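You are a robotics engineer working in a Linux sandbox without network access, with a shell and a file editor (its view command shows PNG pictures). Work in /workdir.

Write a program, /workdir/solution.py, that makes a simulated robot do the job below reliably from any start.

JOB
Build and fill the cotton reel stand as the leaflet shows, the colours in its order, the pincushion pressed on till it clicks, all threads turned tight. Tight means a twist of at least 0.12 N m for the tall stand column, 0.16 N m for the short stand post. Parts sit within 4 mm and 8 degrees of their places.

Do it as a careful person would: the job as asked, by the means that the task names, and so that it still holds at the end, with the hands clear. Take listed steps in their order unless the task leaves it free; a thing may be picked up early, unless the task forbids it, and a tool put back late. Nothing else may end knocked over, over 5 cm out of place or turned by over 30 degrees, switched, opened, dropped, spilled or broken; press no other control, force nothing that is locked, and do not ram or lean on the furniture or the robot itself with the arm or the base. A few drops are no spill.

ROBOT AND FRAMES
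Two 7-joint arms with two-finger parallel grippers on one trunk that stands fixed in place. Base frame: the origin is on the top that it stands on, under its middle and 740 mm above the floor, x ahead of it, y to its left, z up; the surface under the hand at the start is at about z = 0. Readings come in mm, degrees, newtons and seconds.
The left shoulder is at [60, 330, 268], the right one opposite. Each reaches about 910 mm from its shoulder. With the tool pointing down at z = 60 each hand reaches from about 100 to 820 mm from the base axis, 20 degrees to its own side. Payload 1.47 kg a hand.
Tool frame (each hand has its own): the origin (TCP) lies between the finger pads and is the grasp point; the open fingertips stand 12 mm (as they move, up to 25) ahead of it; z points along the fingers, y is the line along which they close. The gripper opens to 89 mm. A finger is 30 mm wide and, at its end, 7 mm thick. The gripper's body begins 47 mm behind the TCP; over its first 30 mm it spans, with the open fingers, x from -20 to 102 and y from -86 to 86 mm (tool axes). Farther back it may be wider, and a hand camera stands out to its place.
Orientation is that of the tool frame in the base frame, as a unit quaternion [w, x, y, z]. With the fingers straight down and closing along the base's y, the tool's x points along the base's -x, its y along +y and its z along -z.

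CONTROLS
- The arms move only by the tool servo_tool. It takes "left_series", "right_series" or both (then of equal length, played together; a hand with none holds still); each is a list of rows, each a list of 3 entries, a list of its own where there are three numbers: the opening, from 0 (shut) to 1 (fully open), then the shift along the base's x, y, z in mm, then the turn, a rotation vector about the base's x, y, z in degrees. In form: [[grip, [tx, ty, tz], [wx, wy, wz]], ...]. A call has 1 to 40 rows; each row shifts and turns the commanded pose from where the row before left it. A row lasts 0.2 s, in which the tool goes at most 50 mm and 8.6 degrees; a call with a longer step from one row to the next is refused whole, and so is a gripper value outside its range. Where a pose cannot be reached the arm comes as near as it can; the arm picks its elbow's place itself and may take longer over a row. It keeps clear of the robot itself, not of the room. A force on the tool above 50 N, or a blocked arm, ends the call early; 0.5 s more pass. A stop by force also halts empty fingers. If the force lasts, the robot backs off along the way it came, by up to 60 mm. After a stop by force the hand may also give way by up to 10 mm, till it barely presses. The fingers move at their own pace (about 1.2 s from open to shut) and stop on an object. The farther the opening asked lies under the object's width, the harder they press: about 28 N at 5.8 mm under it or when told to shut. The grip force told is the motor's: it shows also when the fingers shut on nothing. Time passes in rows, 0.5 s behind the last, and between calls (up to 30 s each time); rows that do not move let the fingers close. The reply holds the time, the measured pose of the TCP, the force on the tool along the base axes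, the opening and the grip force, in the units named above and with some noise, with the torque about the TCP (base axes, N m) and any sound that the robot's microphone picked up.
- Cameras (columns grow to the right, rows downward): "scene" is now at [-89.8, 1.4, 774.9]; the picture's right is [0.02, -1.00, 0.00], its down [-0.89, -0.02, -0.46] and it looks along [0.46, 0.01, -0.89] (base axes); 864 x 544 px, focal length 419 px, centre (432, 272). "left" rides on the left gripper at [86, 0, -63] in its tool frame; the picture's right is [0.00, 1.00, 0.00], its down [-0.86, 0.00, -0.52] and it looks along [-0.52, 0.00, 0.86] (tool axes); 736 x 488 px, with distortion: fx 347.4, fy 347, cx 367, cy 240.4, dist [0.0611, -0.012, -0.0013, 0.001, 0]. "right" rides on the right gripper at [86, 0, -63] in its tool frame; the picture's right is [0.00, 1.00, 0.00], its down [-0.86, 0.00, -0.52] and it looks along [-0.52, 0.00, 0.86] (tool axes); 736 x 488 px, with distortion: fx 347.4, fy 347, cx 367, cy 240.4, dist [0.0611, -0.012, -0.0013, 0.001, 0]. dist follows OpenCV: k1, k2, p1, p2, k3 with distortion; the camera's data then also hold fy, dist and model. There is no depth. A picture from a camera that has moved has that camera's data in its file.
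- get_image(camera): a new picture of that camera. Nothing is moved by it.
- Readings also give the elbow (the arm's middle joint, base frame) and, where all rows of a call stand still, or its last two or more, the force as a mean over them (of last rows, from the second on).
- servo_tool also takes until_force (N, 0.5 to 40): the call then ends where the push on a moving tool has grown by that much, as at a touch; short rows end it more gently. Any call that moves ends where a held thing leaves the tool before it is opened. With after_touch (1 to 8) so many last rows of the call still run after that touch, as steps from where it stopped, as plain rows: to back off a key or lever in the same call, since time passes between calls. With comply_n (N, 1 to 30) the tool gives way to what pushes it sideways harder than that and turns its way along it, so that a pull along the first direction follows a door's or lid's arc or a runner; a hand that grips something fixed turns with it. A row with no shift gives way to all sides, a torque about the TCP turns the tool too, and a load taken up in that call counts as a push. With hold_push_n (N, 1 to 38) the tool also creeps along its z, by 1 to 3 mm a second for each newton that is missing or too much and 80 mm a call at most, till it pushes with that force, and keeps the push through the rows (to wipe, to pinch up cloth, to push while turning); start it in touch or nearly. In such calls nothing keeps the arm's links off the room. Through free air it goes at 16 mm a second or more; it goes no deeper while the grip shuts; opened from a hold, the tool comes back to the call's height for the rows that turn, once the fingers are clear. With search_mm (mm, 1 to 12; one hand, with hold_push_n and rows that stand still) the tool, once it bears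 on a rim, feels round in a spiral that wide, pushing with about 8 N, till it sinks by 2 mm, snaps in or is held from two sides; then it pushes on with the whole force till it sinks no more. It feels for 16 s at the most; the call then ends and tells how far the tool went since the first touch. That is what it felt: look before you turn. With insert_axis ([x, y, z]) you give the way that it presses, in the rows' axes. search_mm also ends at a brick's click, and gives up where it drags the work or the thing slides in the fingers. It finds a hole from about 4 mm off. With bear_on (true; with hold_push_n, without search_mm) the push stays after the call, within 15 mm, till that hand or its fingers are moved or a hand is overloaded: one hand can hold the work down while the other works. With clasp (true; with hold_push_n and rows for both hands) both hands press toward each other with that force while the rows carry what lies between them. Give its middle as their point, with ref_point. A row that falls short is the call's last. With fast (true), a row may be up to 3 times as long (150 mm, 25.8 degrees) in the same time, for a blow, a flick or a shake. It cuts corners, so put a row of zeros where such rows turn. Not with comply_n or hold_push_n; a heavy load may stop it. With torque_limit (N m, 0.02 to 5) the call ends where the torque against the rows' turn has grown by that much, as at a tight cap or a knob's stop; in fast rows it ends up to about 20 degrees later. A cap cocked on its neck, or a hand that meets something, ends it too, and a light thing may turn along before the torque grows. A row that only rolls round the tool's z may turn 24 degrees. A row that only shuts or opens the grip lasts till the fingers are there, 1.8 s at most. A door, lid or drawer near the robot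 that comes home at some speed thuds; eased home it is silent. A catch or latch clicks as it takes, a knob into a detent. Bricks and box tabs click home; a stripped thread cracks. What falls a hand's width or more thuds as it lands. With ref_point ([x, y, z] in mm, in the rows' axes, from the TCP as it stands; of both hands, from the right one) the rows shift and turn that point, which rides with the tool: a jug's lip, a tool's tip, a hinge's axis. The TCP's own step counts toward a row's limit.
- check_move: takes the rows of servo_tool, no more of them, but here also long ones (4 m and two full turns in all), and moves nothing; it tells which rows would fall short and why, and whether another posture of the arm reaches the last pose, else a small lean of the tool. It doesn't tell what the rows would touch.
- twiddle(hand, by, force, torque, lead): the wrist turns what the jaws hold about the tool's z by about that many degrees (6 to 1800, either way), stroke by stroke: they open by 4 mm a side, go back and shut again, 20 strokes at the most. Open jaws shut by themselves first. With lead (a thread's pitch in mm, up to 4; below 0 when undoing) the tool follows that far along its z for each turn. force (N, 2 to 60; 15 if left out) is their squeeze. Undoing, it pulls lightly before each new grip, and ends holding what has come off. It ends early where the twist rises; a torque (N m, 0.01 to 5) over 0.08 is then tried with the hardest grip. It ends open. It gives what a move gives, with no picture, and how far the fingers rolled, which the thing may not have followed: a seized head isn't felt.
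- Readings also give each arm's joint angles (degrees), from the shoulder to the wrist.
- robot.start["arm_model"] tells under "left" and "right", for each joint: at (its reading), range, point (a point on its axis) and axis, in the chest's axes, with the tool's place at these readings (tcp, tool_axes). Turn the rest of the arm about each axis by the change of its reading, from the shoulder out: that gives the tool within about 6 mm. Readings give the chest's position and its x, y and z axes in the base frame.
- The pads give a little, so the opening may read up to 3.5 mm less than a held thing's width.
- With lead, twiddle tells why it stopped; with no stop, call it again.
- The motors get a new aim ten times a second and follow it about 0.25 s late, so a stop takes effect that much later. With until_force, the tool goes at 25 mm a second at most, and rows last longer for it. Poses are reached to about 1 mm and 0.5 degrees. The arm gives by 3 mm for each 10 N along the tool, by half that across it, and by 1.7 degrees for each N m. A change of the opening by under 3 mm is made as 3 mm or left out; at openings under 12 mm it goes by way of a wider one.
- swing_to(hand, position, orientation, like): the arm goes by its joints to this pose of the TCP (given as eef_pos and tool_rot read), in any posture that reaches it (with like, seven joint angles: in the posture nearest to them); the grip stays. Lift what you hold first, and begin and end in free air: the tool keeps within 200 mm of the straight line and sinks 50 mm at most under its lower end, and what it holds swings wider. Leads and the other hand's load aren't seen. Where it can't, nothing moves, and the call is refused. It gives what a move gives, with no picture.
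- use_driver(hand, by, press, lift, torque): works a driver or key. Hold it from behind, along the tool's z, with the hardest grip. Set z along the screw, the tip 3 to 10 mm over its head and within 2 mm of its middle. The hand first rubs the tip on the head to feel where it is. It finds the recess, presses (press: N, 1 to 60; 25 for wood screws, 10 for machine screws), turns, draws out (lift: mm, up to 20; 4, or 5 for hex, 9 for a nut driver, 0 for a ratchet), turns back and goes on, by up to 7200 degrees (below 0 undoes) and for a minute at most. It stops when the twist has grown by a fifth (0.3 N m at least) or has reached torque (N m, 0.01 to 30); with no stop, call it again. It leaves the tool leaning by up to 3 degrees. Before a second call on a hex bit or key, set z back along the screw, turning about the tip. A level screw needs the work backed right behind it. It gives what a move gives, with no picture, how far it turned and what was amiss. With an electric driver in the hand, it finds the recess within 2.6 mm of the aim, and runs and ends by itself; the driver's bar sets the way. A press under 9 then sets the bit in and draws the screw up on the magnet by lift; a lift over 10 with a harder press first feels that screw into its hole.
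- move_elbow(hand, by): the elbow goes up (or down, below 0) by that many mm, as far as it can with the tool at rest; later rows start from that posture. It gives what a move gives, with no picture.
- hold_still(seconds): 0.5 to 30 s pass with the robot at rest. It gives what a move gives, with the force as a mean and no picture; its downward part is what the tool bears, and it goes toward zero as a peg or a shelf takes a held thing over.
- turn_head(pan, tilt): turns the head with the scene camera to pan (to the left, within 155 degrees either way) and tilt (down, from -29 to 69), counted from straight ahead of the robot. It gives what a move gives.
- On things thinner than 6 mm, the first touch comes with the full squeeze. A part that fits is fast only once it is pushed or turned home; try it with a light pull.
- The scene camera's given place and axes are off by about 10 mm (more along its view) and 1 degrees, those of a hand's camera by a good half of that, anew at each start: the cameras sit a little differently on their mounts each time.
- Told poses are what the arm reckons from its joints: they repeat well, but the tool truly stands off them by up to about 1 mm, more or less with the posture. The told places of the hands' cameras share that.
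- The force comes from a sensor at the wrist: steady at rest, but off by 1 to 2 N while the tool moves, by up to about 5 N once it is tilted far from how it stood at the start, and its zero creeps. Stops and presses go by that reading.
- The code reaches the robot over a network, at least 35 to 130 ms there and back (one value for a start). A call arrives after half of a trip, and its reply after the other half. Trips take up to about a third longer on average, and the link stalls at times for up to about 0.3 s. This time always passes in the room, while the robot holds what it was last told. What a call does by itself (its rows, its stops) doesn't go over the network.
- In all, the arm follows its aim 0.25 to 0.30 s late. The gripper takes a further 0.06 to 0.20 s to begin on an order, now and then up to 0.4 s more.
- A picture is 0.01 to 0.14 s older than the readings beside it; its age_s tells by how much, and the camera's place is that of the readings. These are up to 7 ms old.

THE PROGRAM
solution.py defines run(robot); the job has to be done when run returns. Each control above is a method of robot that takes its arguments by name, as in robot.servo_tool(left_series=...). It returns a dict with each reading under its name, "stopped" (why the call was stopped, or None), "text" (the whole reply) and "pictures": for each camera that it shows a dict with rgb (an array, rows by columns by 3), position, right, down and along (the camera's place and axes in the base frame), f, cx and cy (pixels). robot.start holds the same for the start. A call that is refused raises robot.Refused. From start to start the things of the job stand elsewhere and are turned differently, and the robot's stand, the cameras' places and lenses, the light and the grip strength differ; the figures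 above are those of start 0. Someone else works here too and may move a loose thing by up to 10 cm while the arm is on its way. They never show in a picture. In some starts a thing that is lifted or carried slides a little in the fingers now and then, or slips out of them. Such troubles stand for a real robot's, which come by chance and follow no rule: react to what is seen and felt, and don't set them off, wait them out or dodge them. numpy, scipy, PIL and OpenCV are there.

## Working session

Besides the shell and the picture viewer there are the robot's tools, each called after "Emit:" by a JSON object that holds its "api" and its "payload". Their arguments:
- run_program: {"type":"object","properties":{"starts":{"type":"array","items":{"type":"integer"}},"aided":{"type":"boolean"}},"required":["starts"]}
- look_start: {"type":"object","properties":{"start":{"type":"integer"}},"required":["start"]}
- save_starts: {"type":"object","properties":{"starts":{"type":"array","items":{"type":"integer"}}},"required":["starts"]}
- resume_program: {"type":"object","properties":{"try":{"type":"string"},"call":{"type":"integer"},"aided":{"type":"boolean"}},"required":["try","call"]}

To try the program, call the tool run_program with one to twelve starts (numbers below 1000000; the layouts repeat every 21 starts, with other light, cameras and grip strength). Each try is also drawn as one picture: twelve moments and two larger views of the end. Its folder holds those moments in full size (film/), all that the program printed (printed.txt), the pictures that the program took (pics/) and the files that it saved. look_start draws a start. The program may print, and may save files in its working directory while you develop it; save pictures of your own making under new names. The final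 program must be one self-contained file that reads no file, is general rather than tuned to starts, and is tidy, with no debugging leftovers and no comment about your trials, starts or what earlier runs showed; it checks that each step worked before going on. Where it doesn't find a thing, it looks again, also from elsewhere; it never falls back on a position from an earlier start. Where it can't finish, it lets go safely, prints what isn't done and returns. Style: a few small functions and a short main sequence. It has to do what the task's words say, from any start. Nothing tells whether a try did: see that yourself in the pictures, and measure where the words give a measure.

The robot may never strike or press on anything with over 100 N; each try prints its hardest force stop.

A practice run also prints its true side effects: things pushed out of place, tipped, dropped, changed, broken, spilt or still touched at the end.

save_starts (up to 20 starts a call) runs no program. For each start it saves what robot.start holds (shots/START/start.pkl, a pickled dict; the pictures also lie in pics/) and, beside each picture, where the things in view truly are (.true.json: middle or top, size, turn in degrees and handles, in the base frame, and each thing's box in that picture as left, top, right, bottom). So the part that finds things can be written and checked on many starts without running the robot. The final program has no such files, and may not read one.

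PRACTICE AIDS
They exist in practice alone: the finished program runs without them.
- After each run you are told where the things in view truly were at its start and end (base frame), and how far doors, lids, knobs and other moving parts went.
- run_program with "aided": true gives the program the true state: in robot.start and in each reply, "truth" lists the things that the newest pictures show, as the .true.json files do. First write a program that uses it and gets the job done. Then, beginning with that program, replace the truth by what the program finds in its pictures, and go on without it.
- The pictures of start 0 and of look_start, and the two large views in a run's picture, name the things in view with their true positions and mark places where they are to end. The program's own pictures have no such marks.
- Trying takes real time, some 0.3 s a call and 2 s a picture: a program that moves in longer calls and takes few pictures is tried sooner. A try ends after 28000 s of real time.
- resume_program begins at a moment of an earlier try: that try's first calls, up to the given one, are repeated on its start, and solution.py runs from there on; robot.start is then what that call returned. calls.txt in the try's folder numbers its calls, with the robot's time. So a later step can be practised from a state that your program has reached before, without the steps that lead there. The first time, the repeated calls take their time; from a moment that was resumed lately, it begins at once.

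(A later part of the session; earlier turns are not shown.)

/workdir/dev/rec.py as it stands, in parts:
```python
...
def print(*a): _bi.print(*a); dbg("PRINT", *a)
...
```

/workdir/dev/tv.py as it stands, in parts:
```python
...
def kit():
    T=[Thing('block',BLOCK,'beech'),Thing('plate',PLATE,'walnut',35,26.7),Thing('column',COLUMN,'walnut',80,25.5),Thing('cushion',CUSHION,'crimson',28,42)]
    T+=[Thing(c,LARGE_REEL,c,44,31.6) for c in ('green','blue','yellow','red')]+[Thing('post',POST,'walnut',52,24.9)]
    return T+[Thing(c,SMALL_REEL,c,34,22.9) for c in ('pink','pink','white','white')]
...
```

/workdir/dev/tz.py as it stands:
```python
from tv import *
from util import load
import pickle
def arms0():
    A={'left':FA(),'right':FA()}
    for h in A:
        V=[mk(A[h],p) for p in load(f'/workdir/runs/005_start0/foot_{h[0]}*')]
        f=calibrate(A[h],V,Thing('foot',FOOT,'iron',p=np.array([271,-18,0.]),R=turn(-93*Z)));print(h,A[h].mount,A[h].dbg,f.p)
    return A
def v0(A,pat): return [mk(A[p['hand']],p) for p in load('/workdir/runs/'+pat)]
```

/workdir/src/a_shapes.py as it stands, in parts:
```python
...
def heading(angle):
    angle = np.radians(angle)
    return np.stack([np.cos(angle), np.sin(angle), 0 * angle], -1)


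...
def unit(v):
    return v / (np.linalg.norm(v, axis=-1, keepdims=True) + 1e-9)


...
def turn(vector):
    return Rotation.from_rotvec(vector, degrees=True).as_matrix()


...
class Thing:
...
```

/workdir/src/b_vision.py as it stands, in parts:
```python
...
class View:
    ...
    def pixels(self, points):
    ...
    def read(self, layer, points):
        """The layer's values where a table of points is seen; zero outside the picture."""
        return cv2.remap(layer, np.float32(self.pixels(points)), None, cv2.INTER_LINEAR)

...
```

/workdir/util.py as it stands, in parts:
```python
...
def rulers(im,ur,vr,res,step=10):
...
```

View /workdir/tmp/a.png

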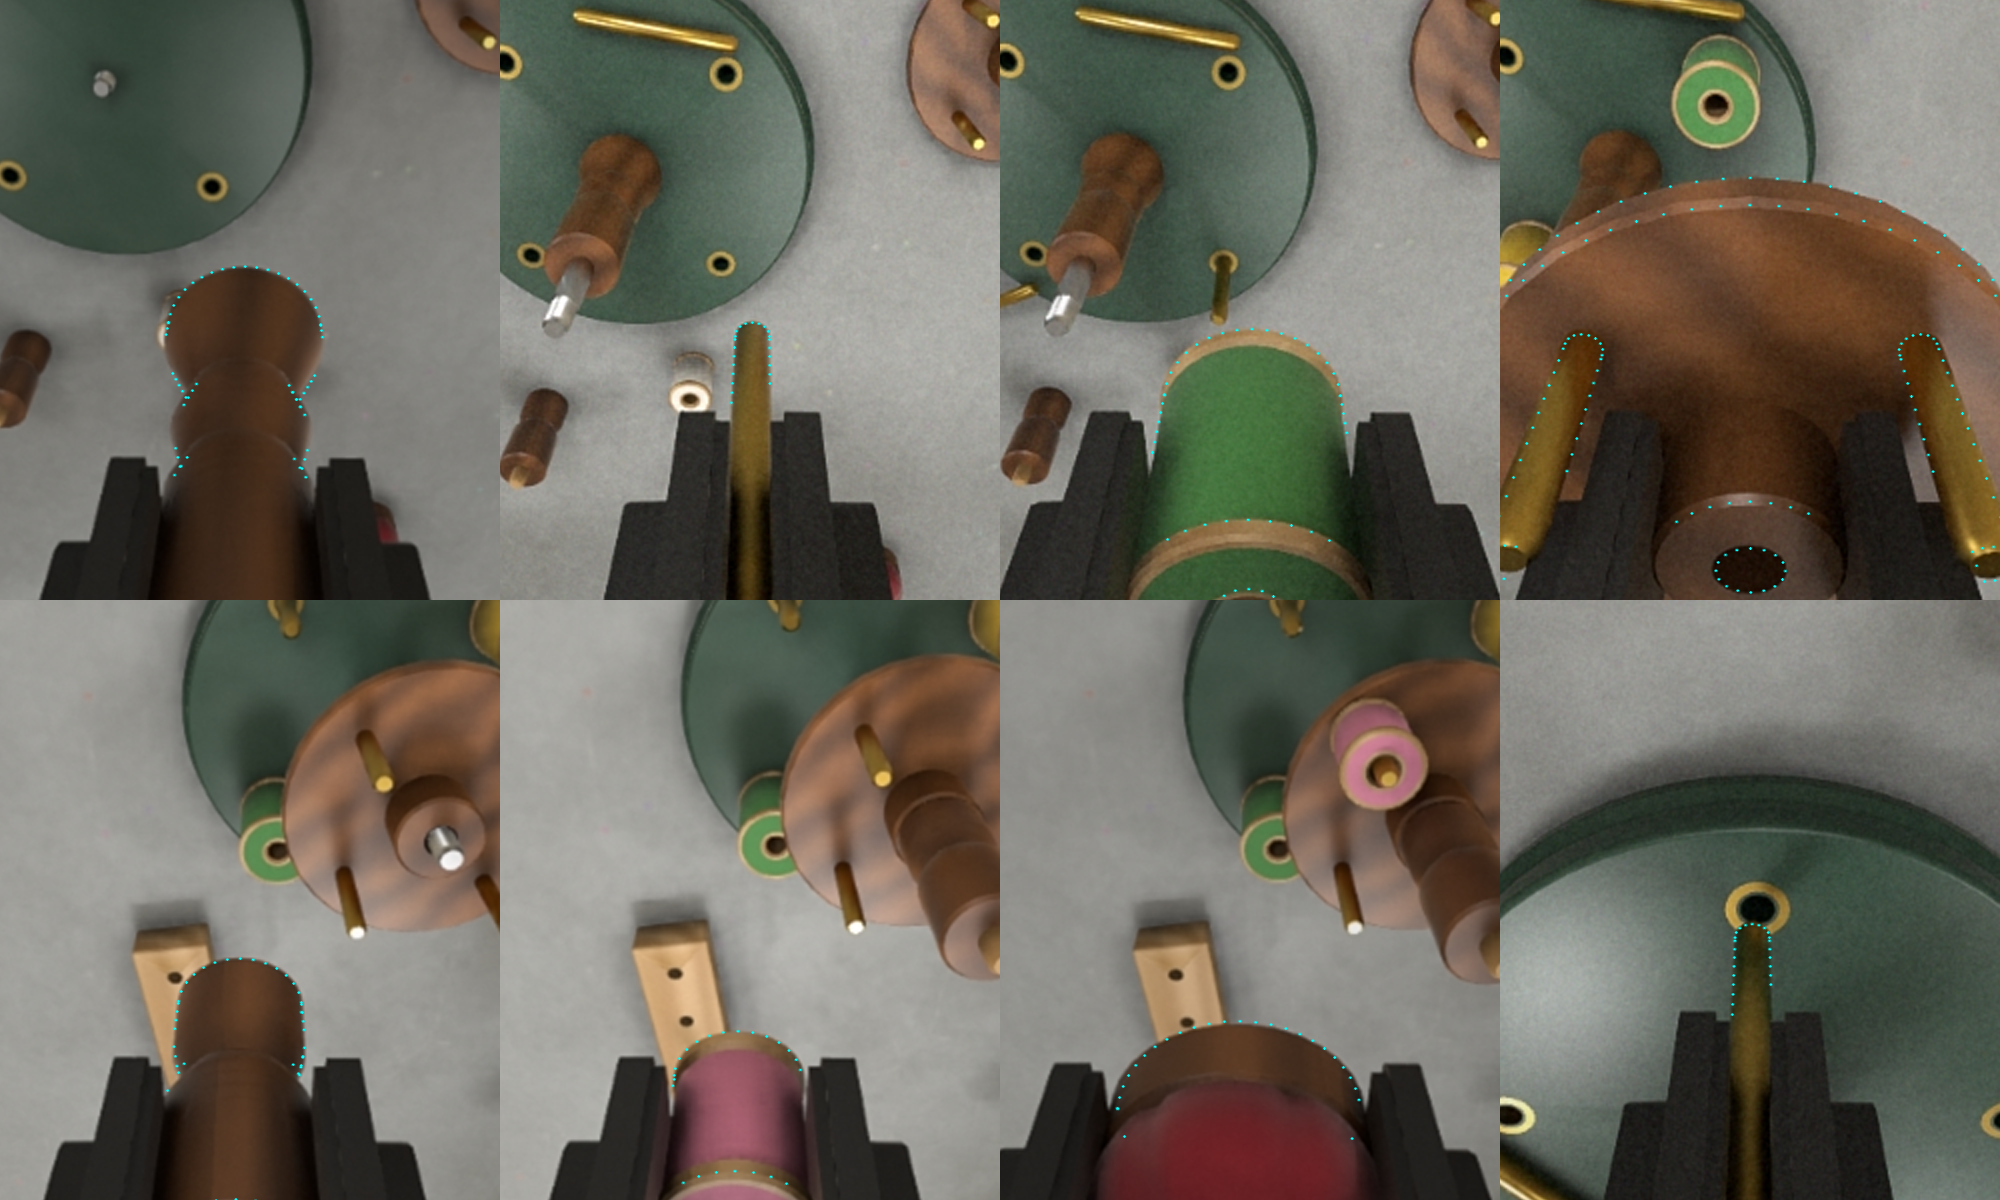

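```bash
cd /workdir && cat > dev/t.py <<'EOF'
import sys; sys.path.insert(0,'/workdir/dev')
from tz import *
from util import rulers
A=arms0();K={t.name:t for t in kit()};K['foot']=Thing('foot',FOOT,'iron');K['pin']=Thing('pin',PIN,'brass',63,6.7)
ims=[]
def ringmap(t,V,rr,zr,res=.12):
    rs=np.arange(*rr,res);zs=np.arange(zr[1],zr[0],-res);S=0;W=0
    for v in V:
        for a in np.arange(0,360,6):
            h=heading(a);P=t.p+rs[None,:,None]*h+zs[:,None,None]*Z
            dx,dy=np.moveaxis(unit(v.pixels(P+np.cross(Z,h))-v.pixels(P)),-1,0)
            e=v.read(v.edges,P);w=v.read(v.clear,P)*(h@unit(v.eye-t.p)>-.1)
            S=S+w*(e[...,0]*(dy*dy-dx*dx)-2*dx*dy*e[...,1]);W=W+w
    m=np.uint8(np.clip(S/(W+1e-6)*350,0,255));return rulers(cv2.cvtColor(m,cv2.COLOR_GRAY2RGB),rr,zr,res,5)
for pats,n,xy,rr,zr in ((['005_start0/lreel*'],'yellow',(372,347),(0,25),(-5,70)),(['005_start0/sreel*'],'white',(151,-146),(0,25),(-5,70)),(['005_start0/post*','009_start0/pre_r001*'],'post',(208,-171),(0,25),(-5,70)),(['005_start0/cush*'],'cushion',(405,-300),(0,30),(-5,70)),(['005_start0/plate*','008_start0/pre_l016*'],'plate',(442,27),(0,50),(-5,70)),(['005_start0/foot*'],'foot',(271,-17.3),(70,95),(-5,70))):
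    V=sum([v0(A,p) for p in pats],[]);t=K[n].at(np.array([*xy,0.]),turn({'plate':-176,'foot':-93}.get(n,0)*Z))
    t,e,c=fit(t,V,[(15 if n=='cushion' else 3)*X,(15 if n=='cushion' else 3)*Y],[3*Z] if n in('plate','foot') else []);print(n,t.p,e,c,[round(np.linalg.norm(v.eye-t.p)) for v in V],[fit(t,[v],[3*X,3*Y])[0].p[:2]-t.p[:2] for v in V[:4]])
    ims.append(ringmap(t,V,rr,zr))
cv2.imwrite('tmp/a.png',np.hstack(ims)[...,::-1])
EOF
python3 dev/t.py
```

```text
left [-3.93  1.47 12.1  -0.28 -0.65 -0.13] (34, np.float64(0.23200322474735913)) [270.72 -17.43   0.  ]
right [ 7.34  1.6   9.87 -0.02  0.12 -0.84] (38, np.float64(0.20789142445759978)) [271.32 -17.23   0.  ]
yellow [371.24 346.62   0.  ] 0.5691766986817816 0.8260178820072448 [168, 165, 160] [array([0.3 , 0.17]), array([-0.15, -0.23]), array([-0.4 , -0.11])]
white [ 149.45 -145.62    0.  ] 0.5146326211880474 0.9239727820877608 [191, 178, 164] [array([0.19, 0.04]), array([-0.41, -0.02]), array([-0.12,  0.25])]
post [ 207.86 -171.12    0.  ] 0.4942361205617591 0.5644744692424326 [205, 201, 183, 181] [array([-0.17, -0.04]), array([-0.23,  0.06]), array([-0.07, -0.03]), array([0.51, 0.44])]
cushion [ 405.32 -311.12    0.  ] 0.5324732648778369 0.6867312783394895 [193, 192, 179] [array([-0.89, -0.33]), array([0.01, 0.36]), array([ 0.64, -0.45])]
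plate [441.    27.05   0.  ] 0.4492533060678884 0.6089456035049714 [194, 192, 176, 159] [array([-0.16, -0.21]), array([-1.19,  0.04]), array([-1.08, -0.26]), array([1.06, 0.25])]
foot [270.99 -17.31   0.  ] 0.6128573773767886 0.7109094825816765 [222, 223, 221, 221, 221, 221, 221, 265, 263, 331, 258, 229, 229, 229, 229, 229, 229, 230, 272, 271, 272, 338, 266] [array([-0.08,  0.  ]), array([-0.38, -0.07]), array([-0.55, -0.54]), array([-0.28, -0.24])]
```

View /workdir/tmp/a.png

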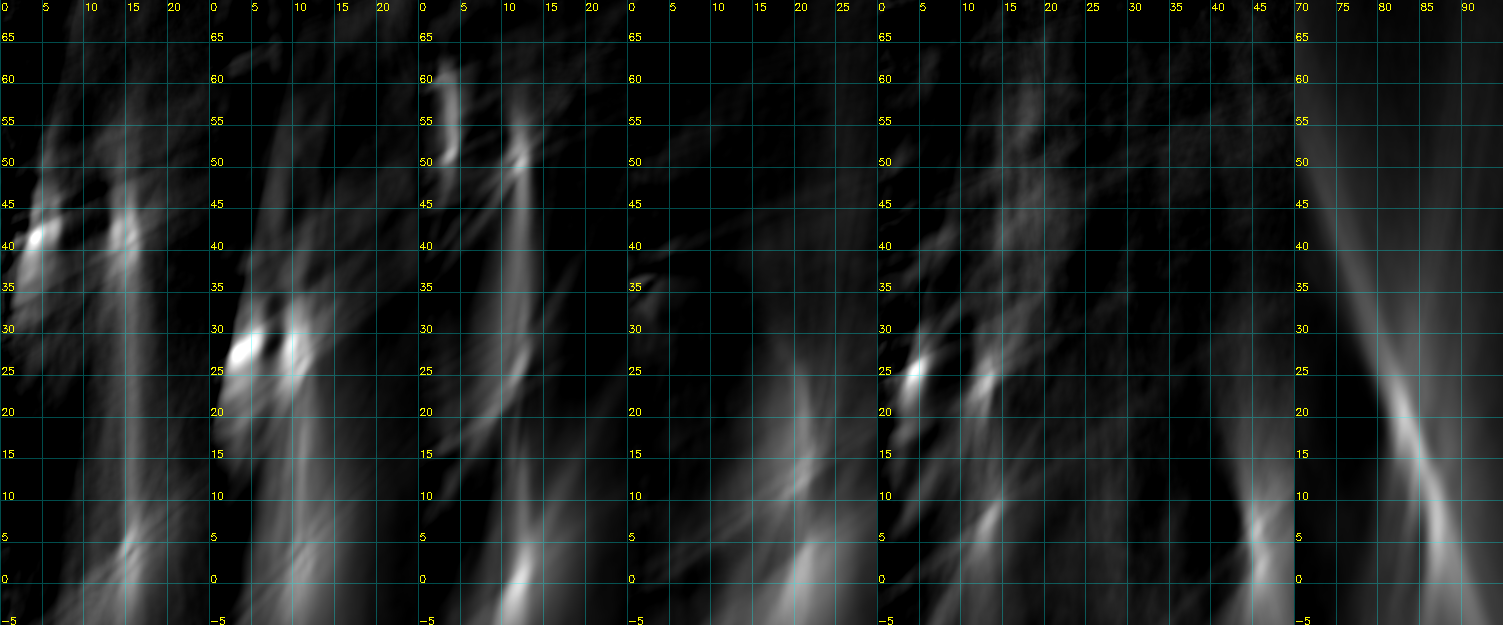

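```bash
cd /workdir && cat > dev/t.py <<'EOF'
import sys; sys.path.insert(0,'/workdir/dev')
from tz import *
from util import rulers
A=arms0();ims=[]
for pat,held,g,ur in [('008_start0/sidelreel','008_start0/heldlreel',44,(-22,22)),('009_start0/sidesreel','009_start0/heldsreel',34,(-18,18)),('009_start0/sidepost','009_start0/heldpost',52,(-18,18)),('01?_start0/sidecush','01?_start0/heldcush',28,(-28,28)),('008_start0/sideplate','008_start0/heldplate',35,(-8,50))]:
    h=v0(A,held+'*')[0];V=v0(A,pat+'*');res=.12;vr=(-6,62);col=[]
    for v in V[:2]:
        U,W=np.meshgrid(np.arange(*ur,res),np.arange(vr[1],vr[0],-res));P=h.p-g*Z+U[...,None]*X+W[...,None]*Z
        im=cv2.remap(v.rgb,np.float32(v.pixels(P)),None,cv2.INTER_CUBIC);im=np.uint8(255*(im/255)**.7);col.append(rulers(im,ur,vr,res,5));print(pat,v.eye-(h.p-g*Z))
    ims.append(np.vstack(col))
cv2.imwrite('tmp/a.png',np.hstack(ims)[...,::-1])
EOF
python3 dev/t.py
```

```text
left [-3.93  1.47 12.1  -0.28 -0.65 -0.13] (34, np.float64(0.23200322474735913)) [270.72 -17.43   0.  ]
right [ 7.34  1.6   9.87 -0.02  0.12 -0.84] (38, np.float64(0.20789142445759978)) [271.32 -17.23   0.  ]
008_start0/sidelreel [  -1.7  -223.72  -33.59]
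008_start0/sidelreel [  -1.61 -182.02 -134.55]
009_start0/sidesreel [  0.88 215.88 -35.5 ]
009_start0/sidesreel [   2.    177.61 -133.91]
009_start0/sidepost [  2.66 215.23 -17.66]
009_start0/sidepost [   0.9   177.88 -113.86]
01?_start0/sidecush [  2.6  216.34 -37.13]
01?_start0/sidecush [   1.17  177.78 -134.06]
008_start0/sideplate [  -1.8  -223.32  -32.8 ]
008_start0/sideplate [  -2.14 -181.81 -132.64]
```

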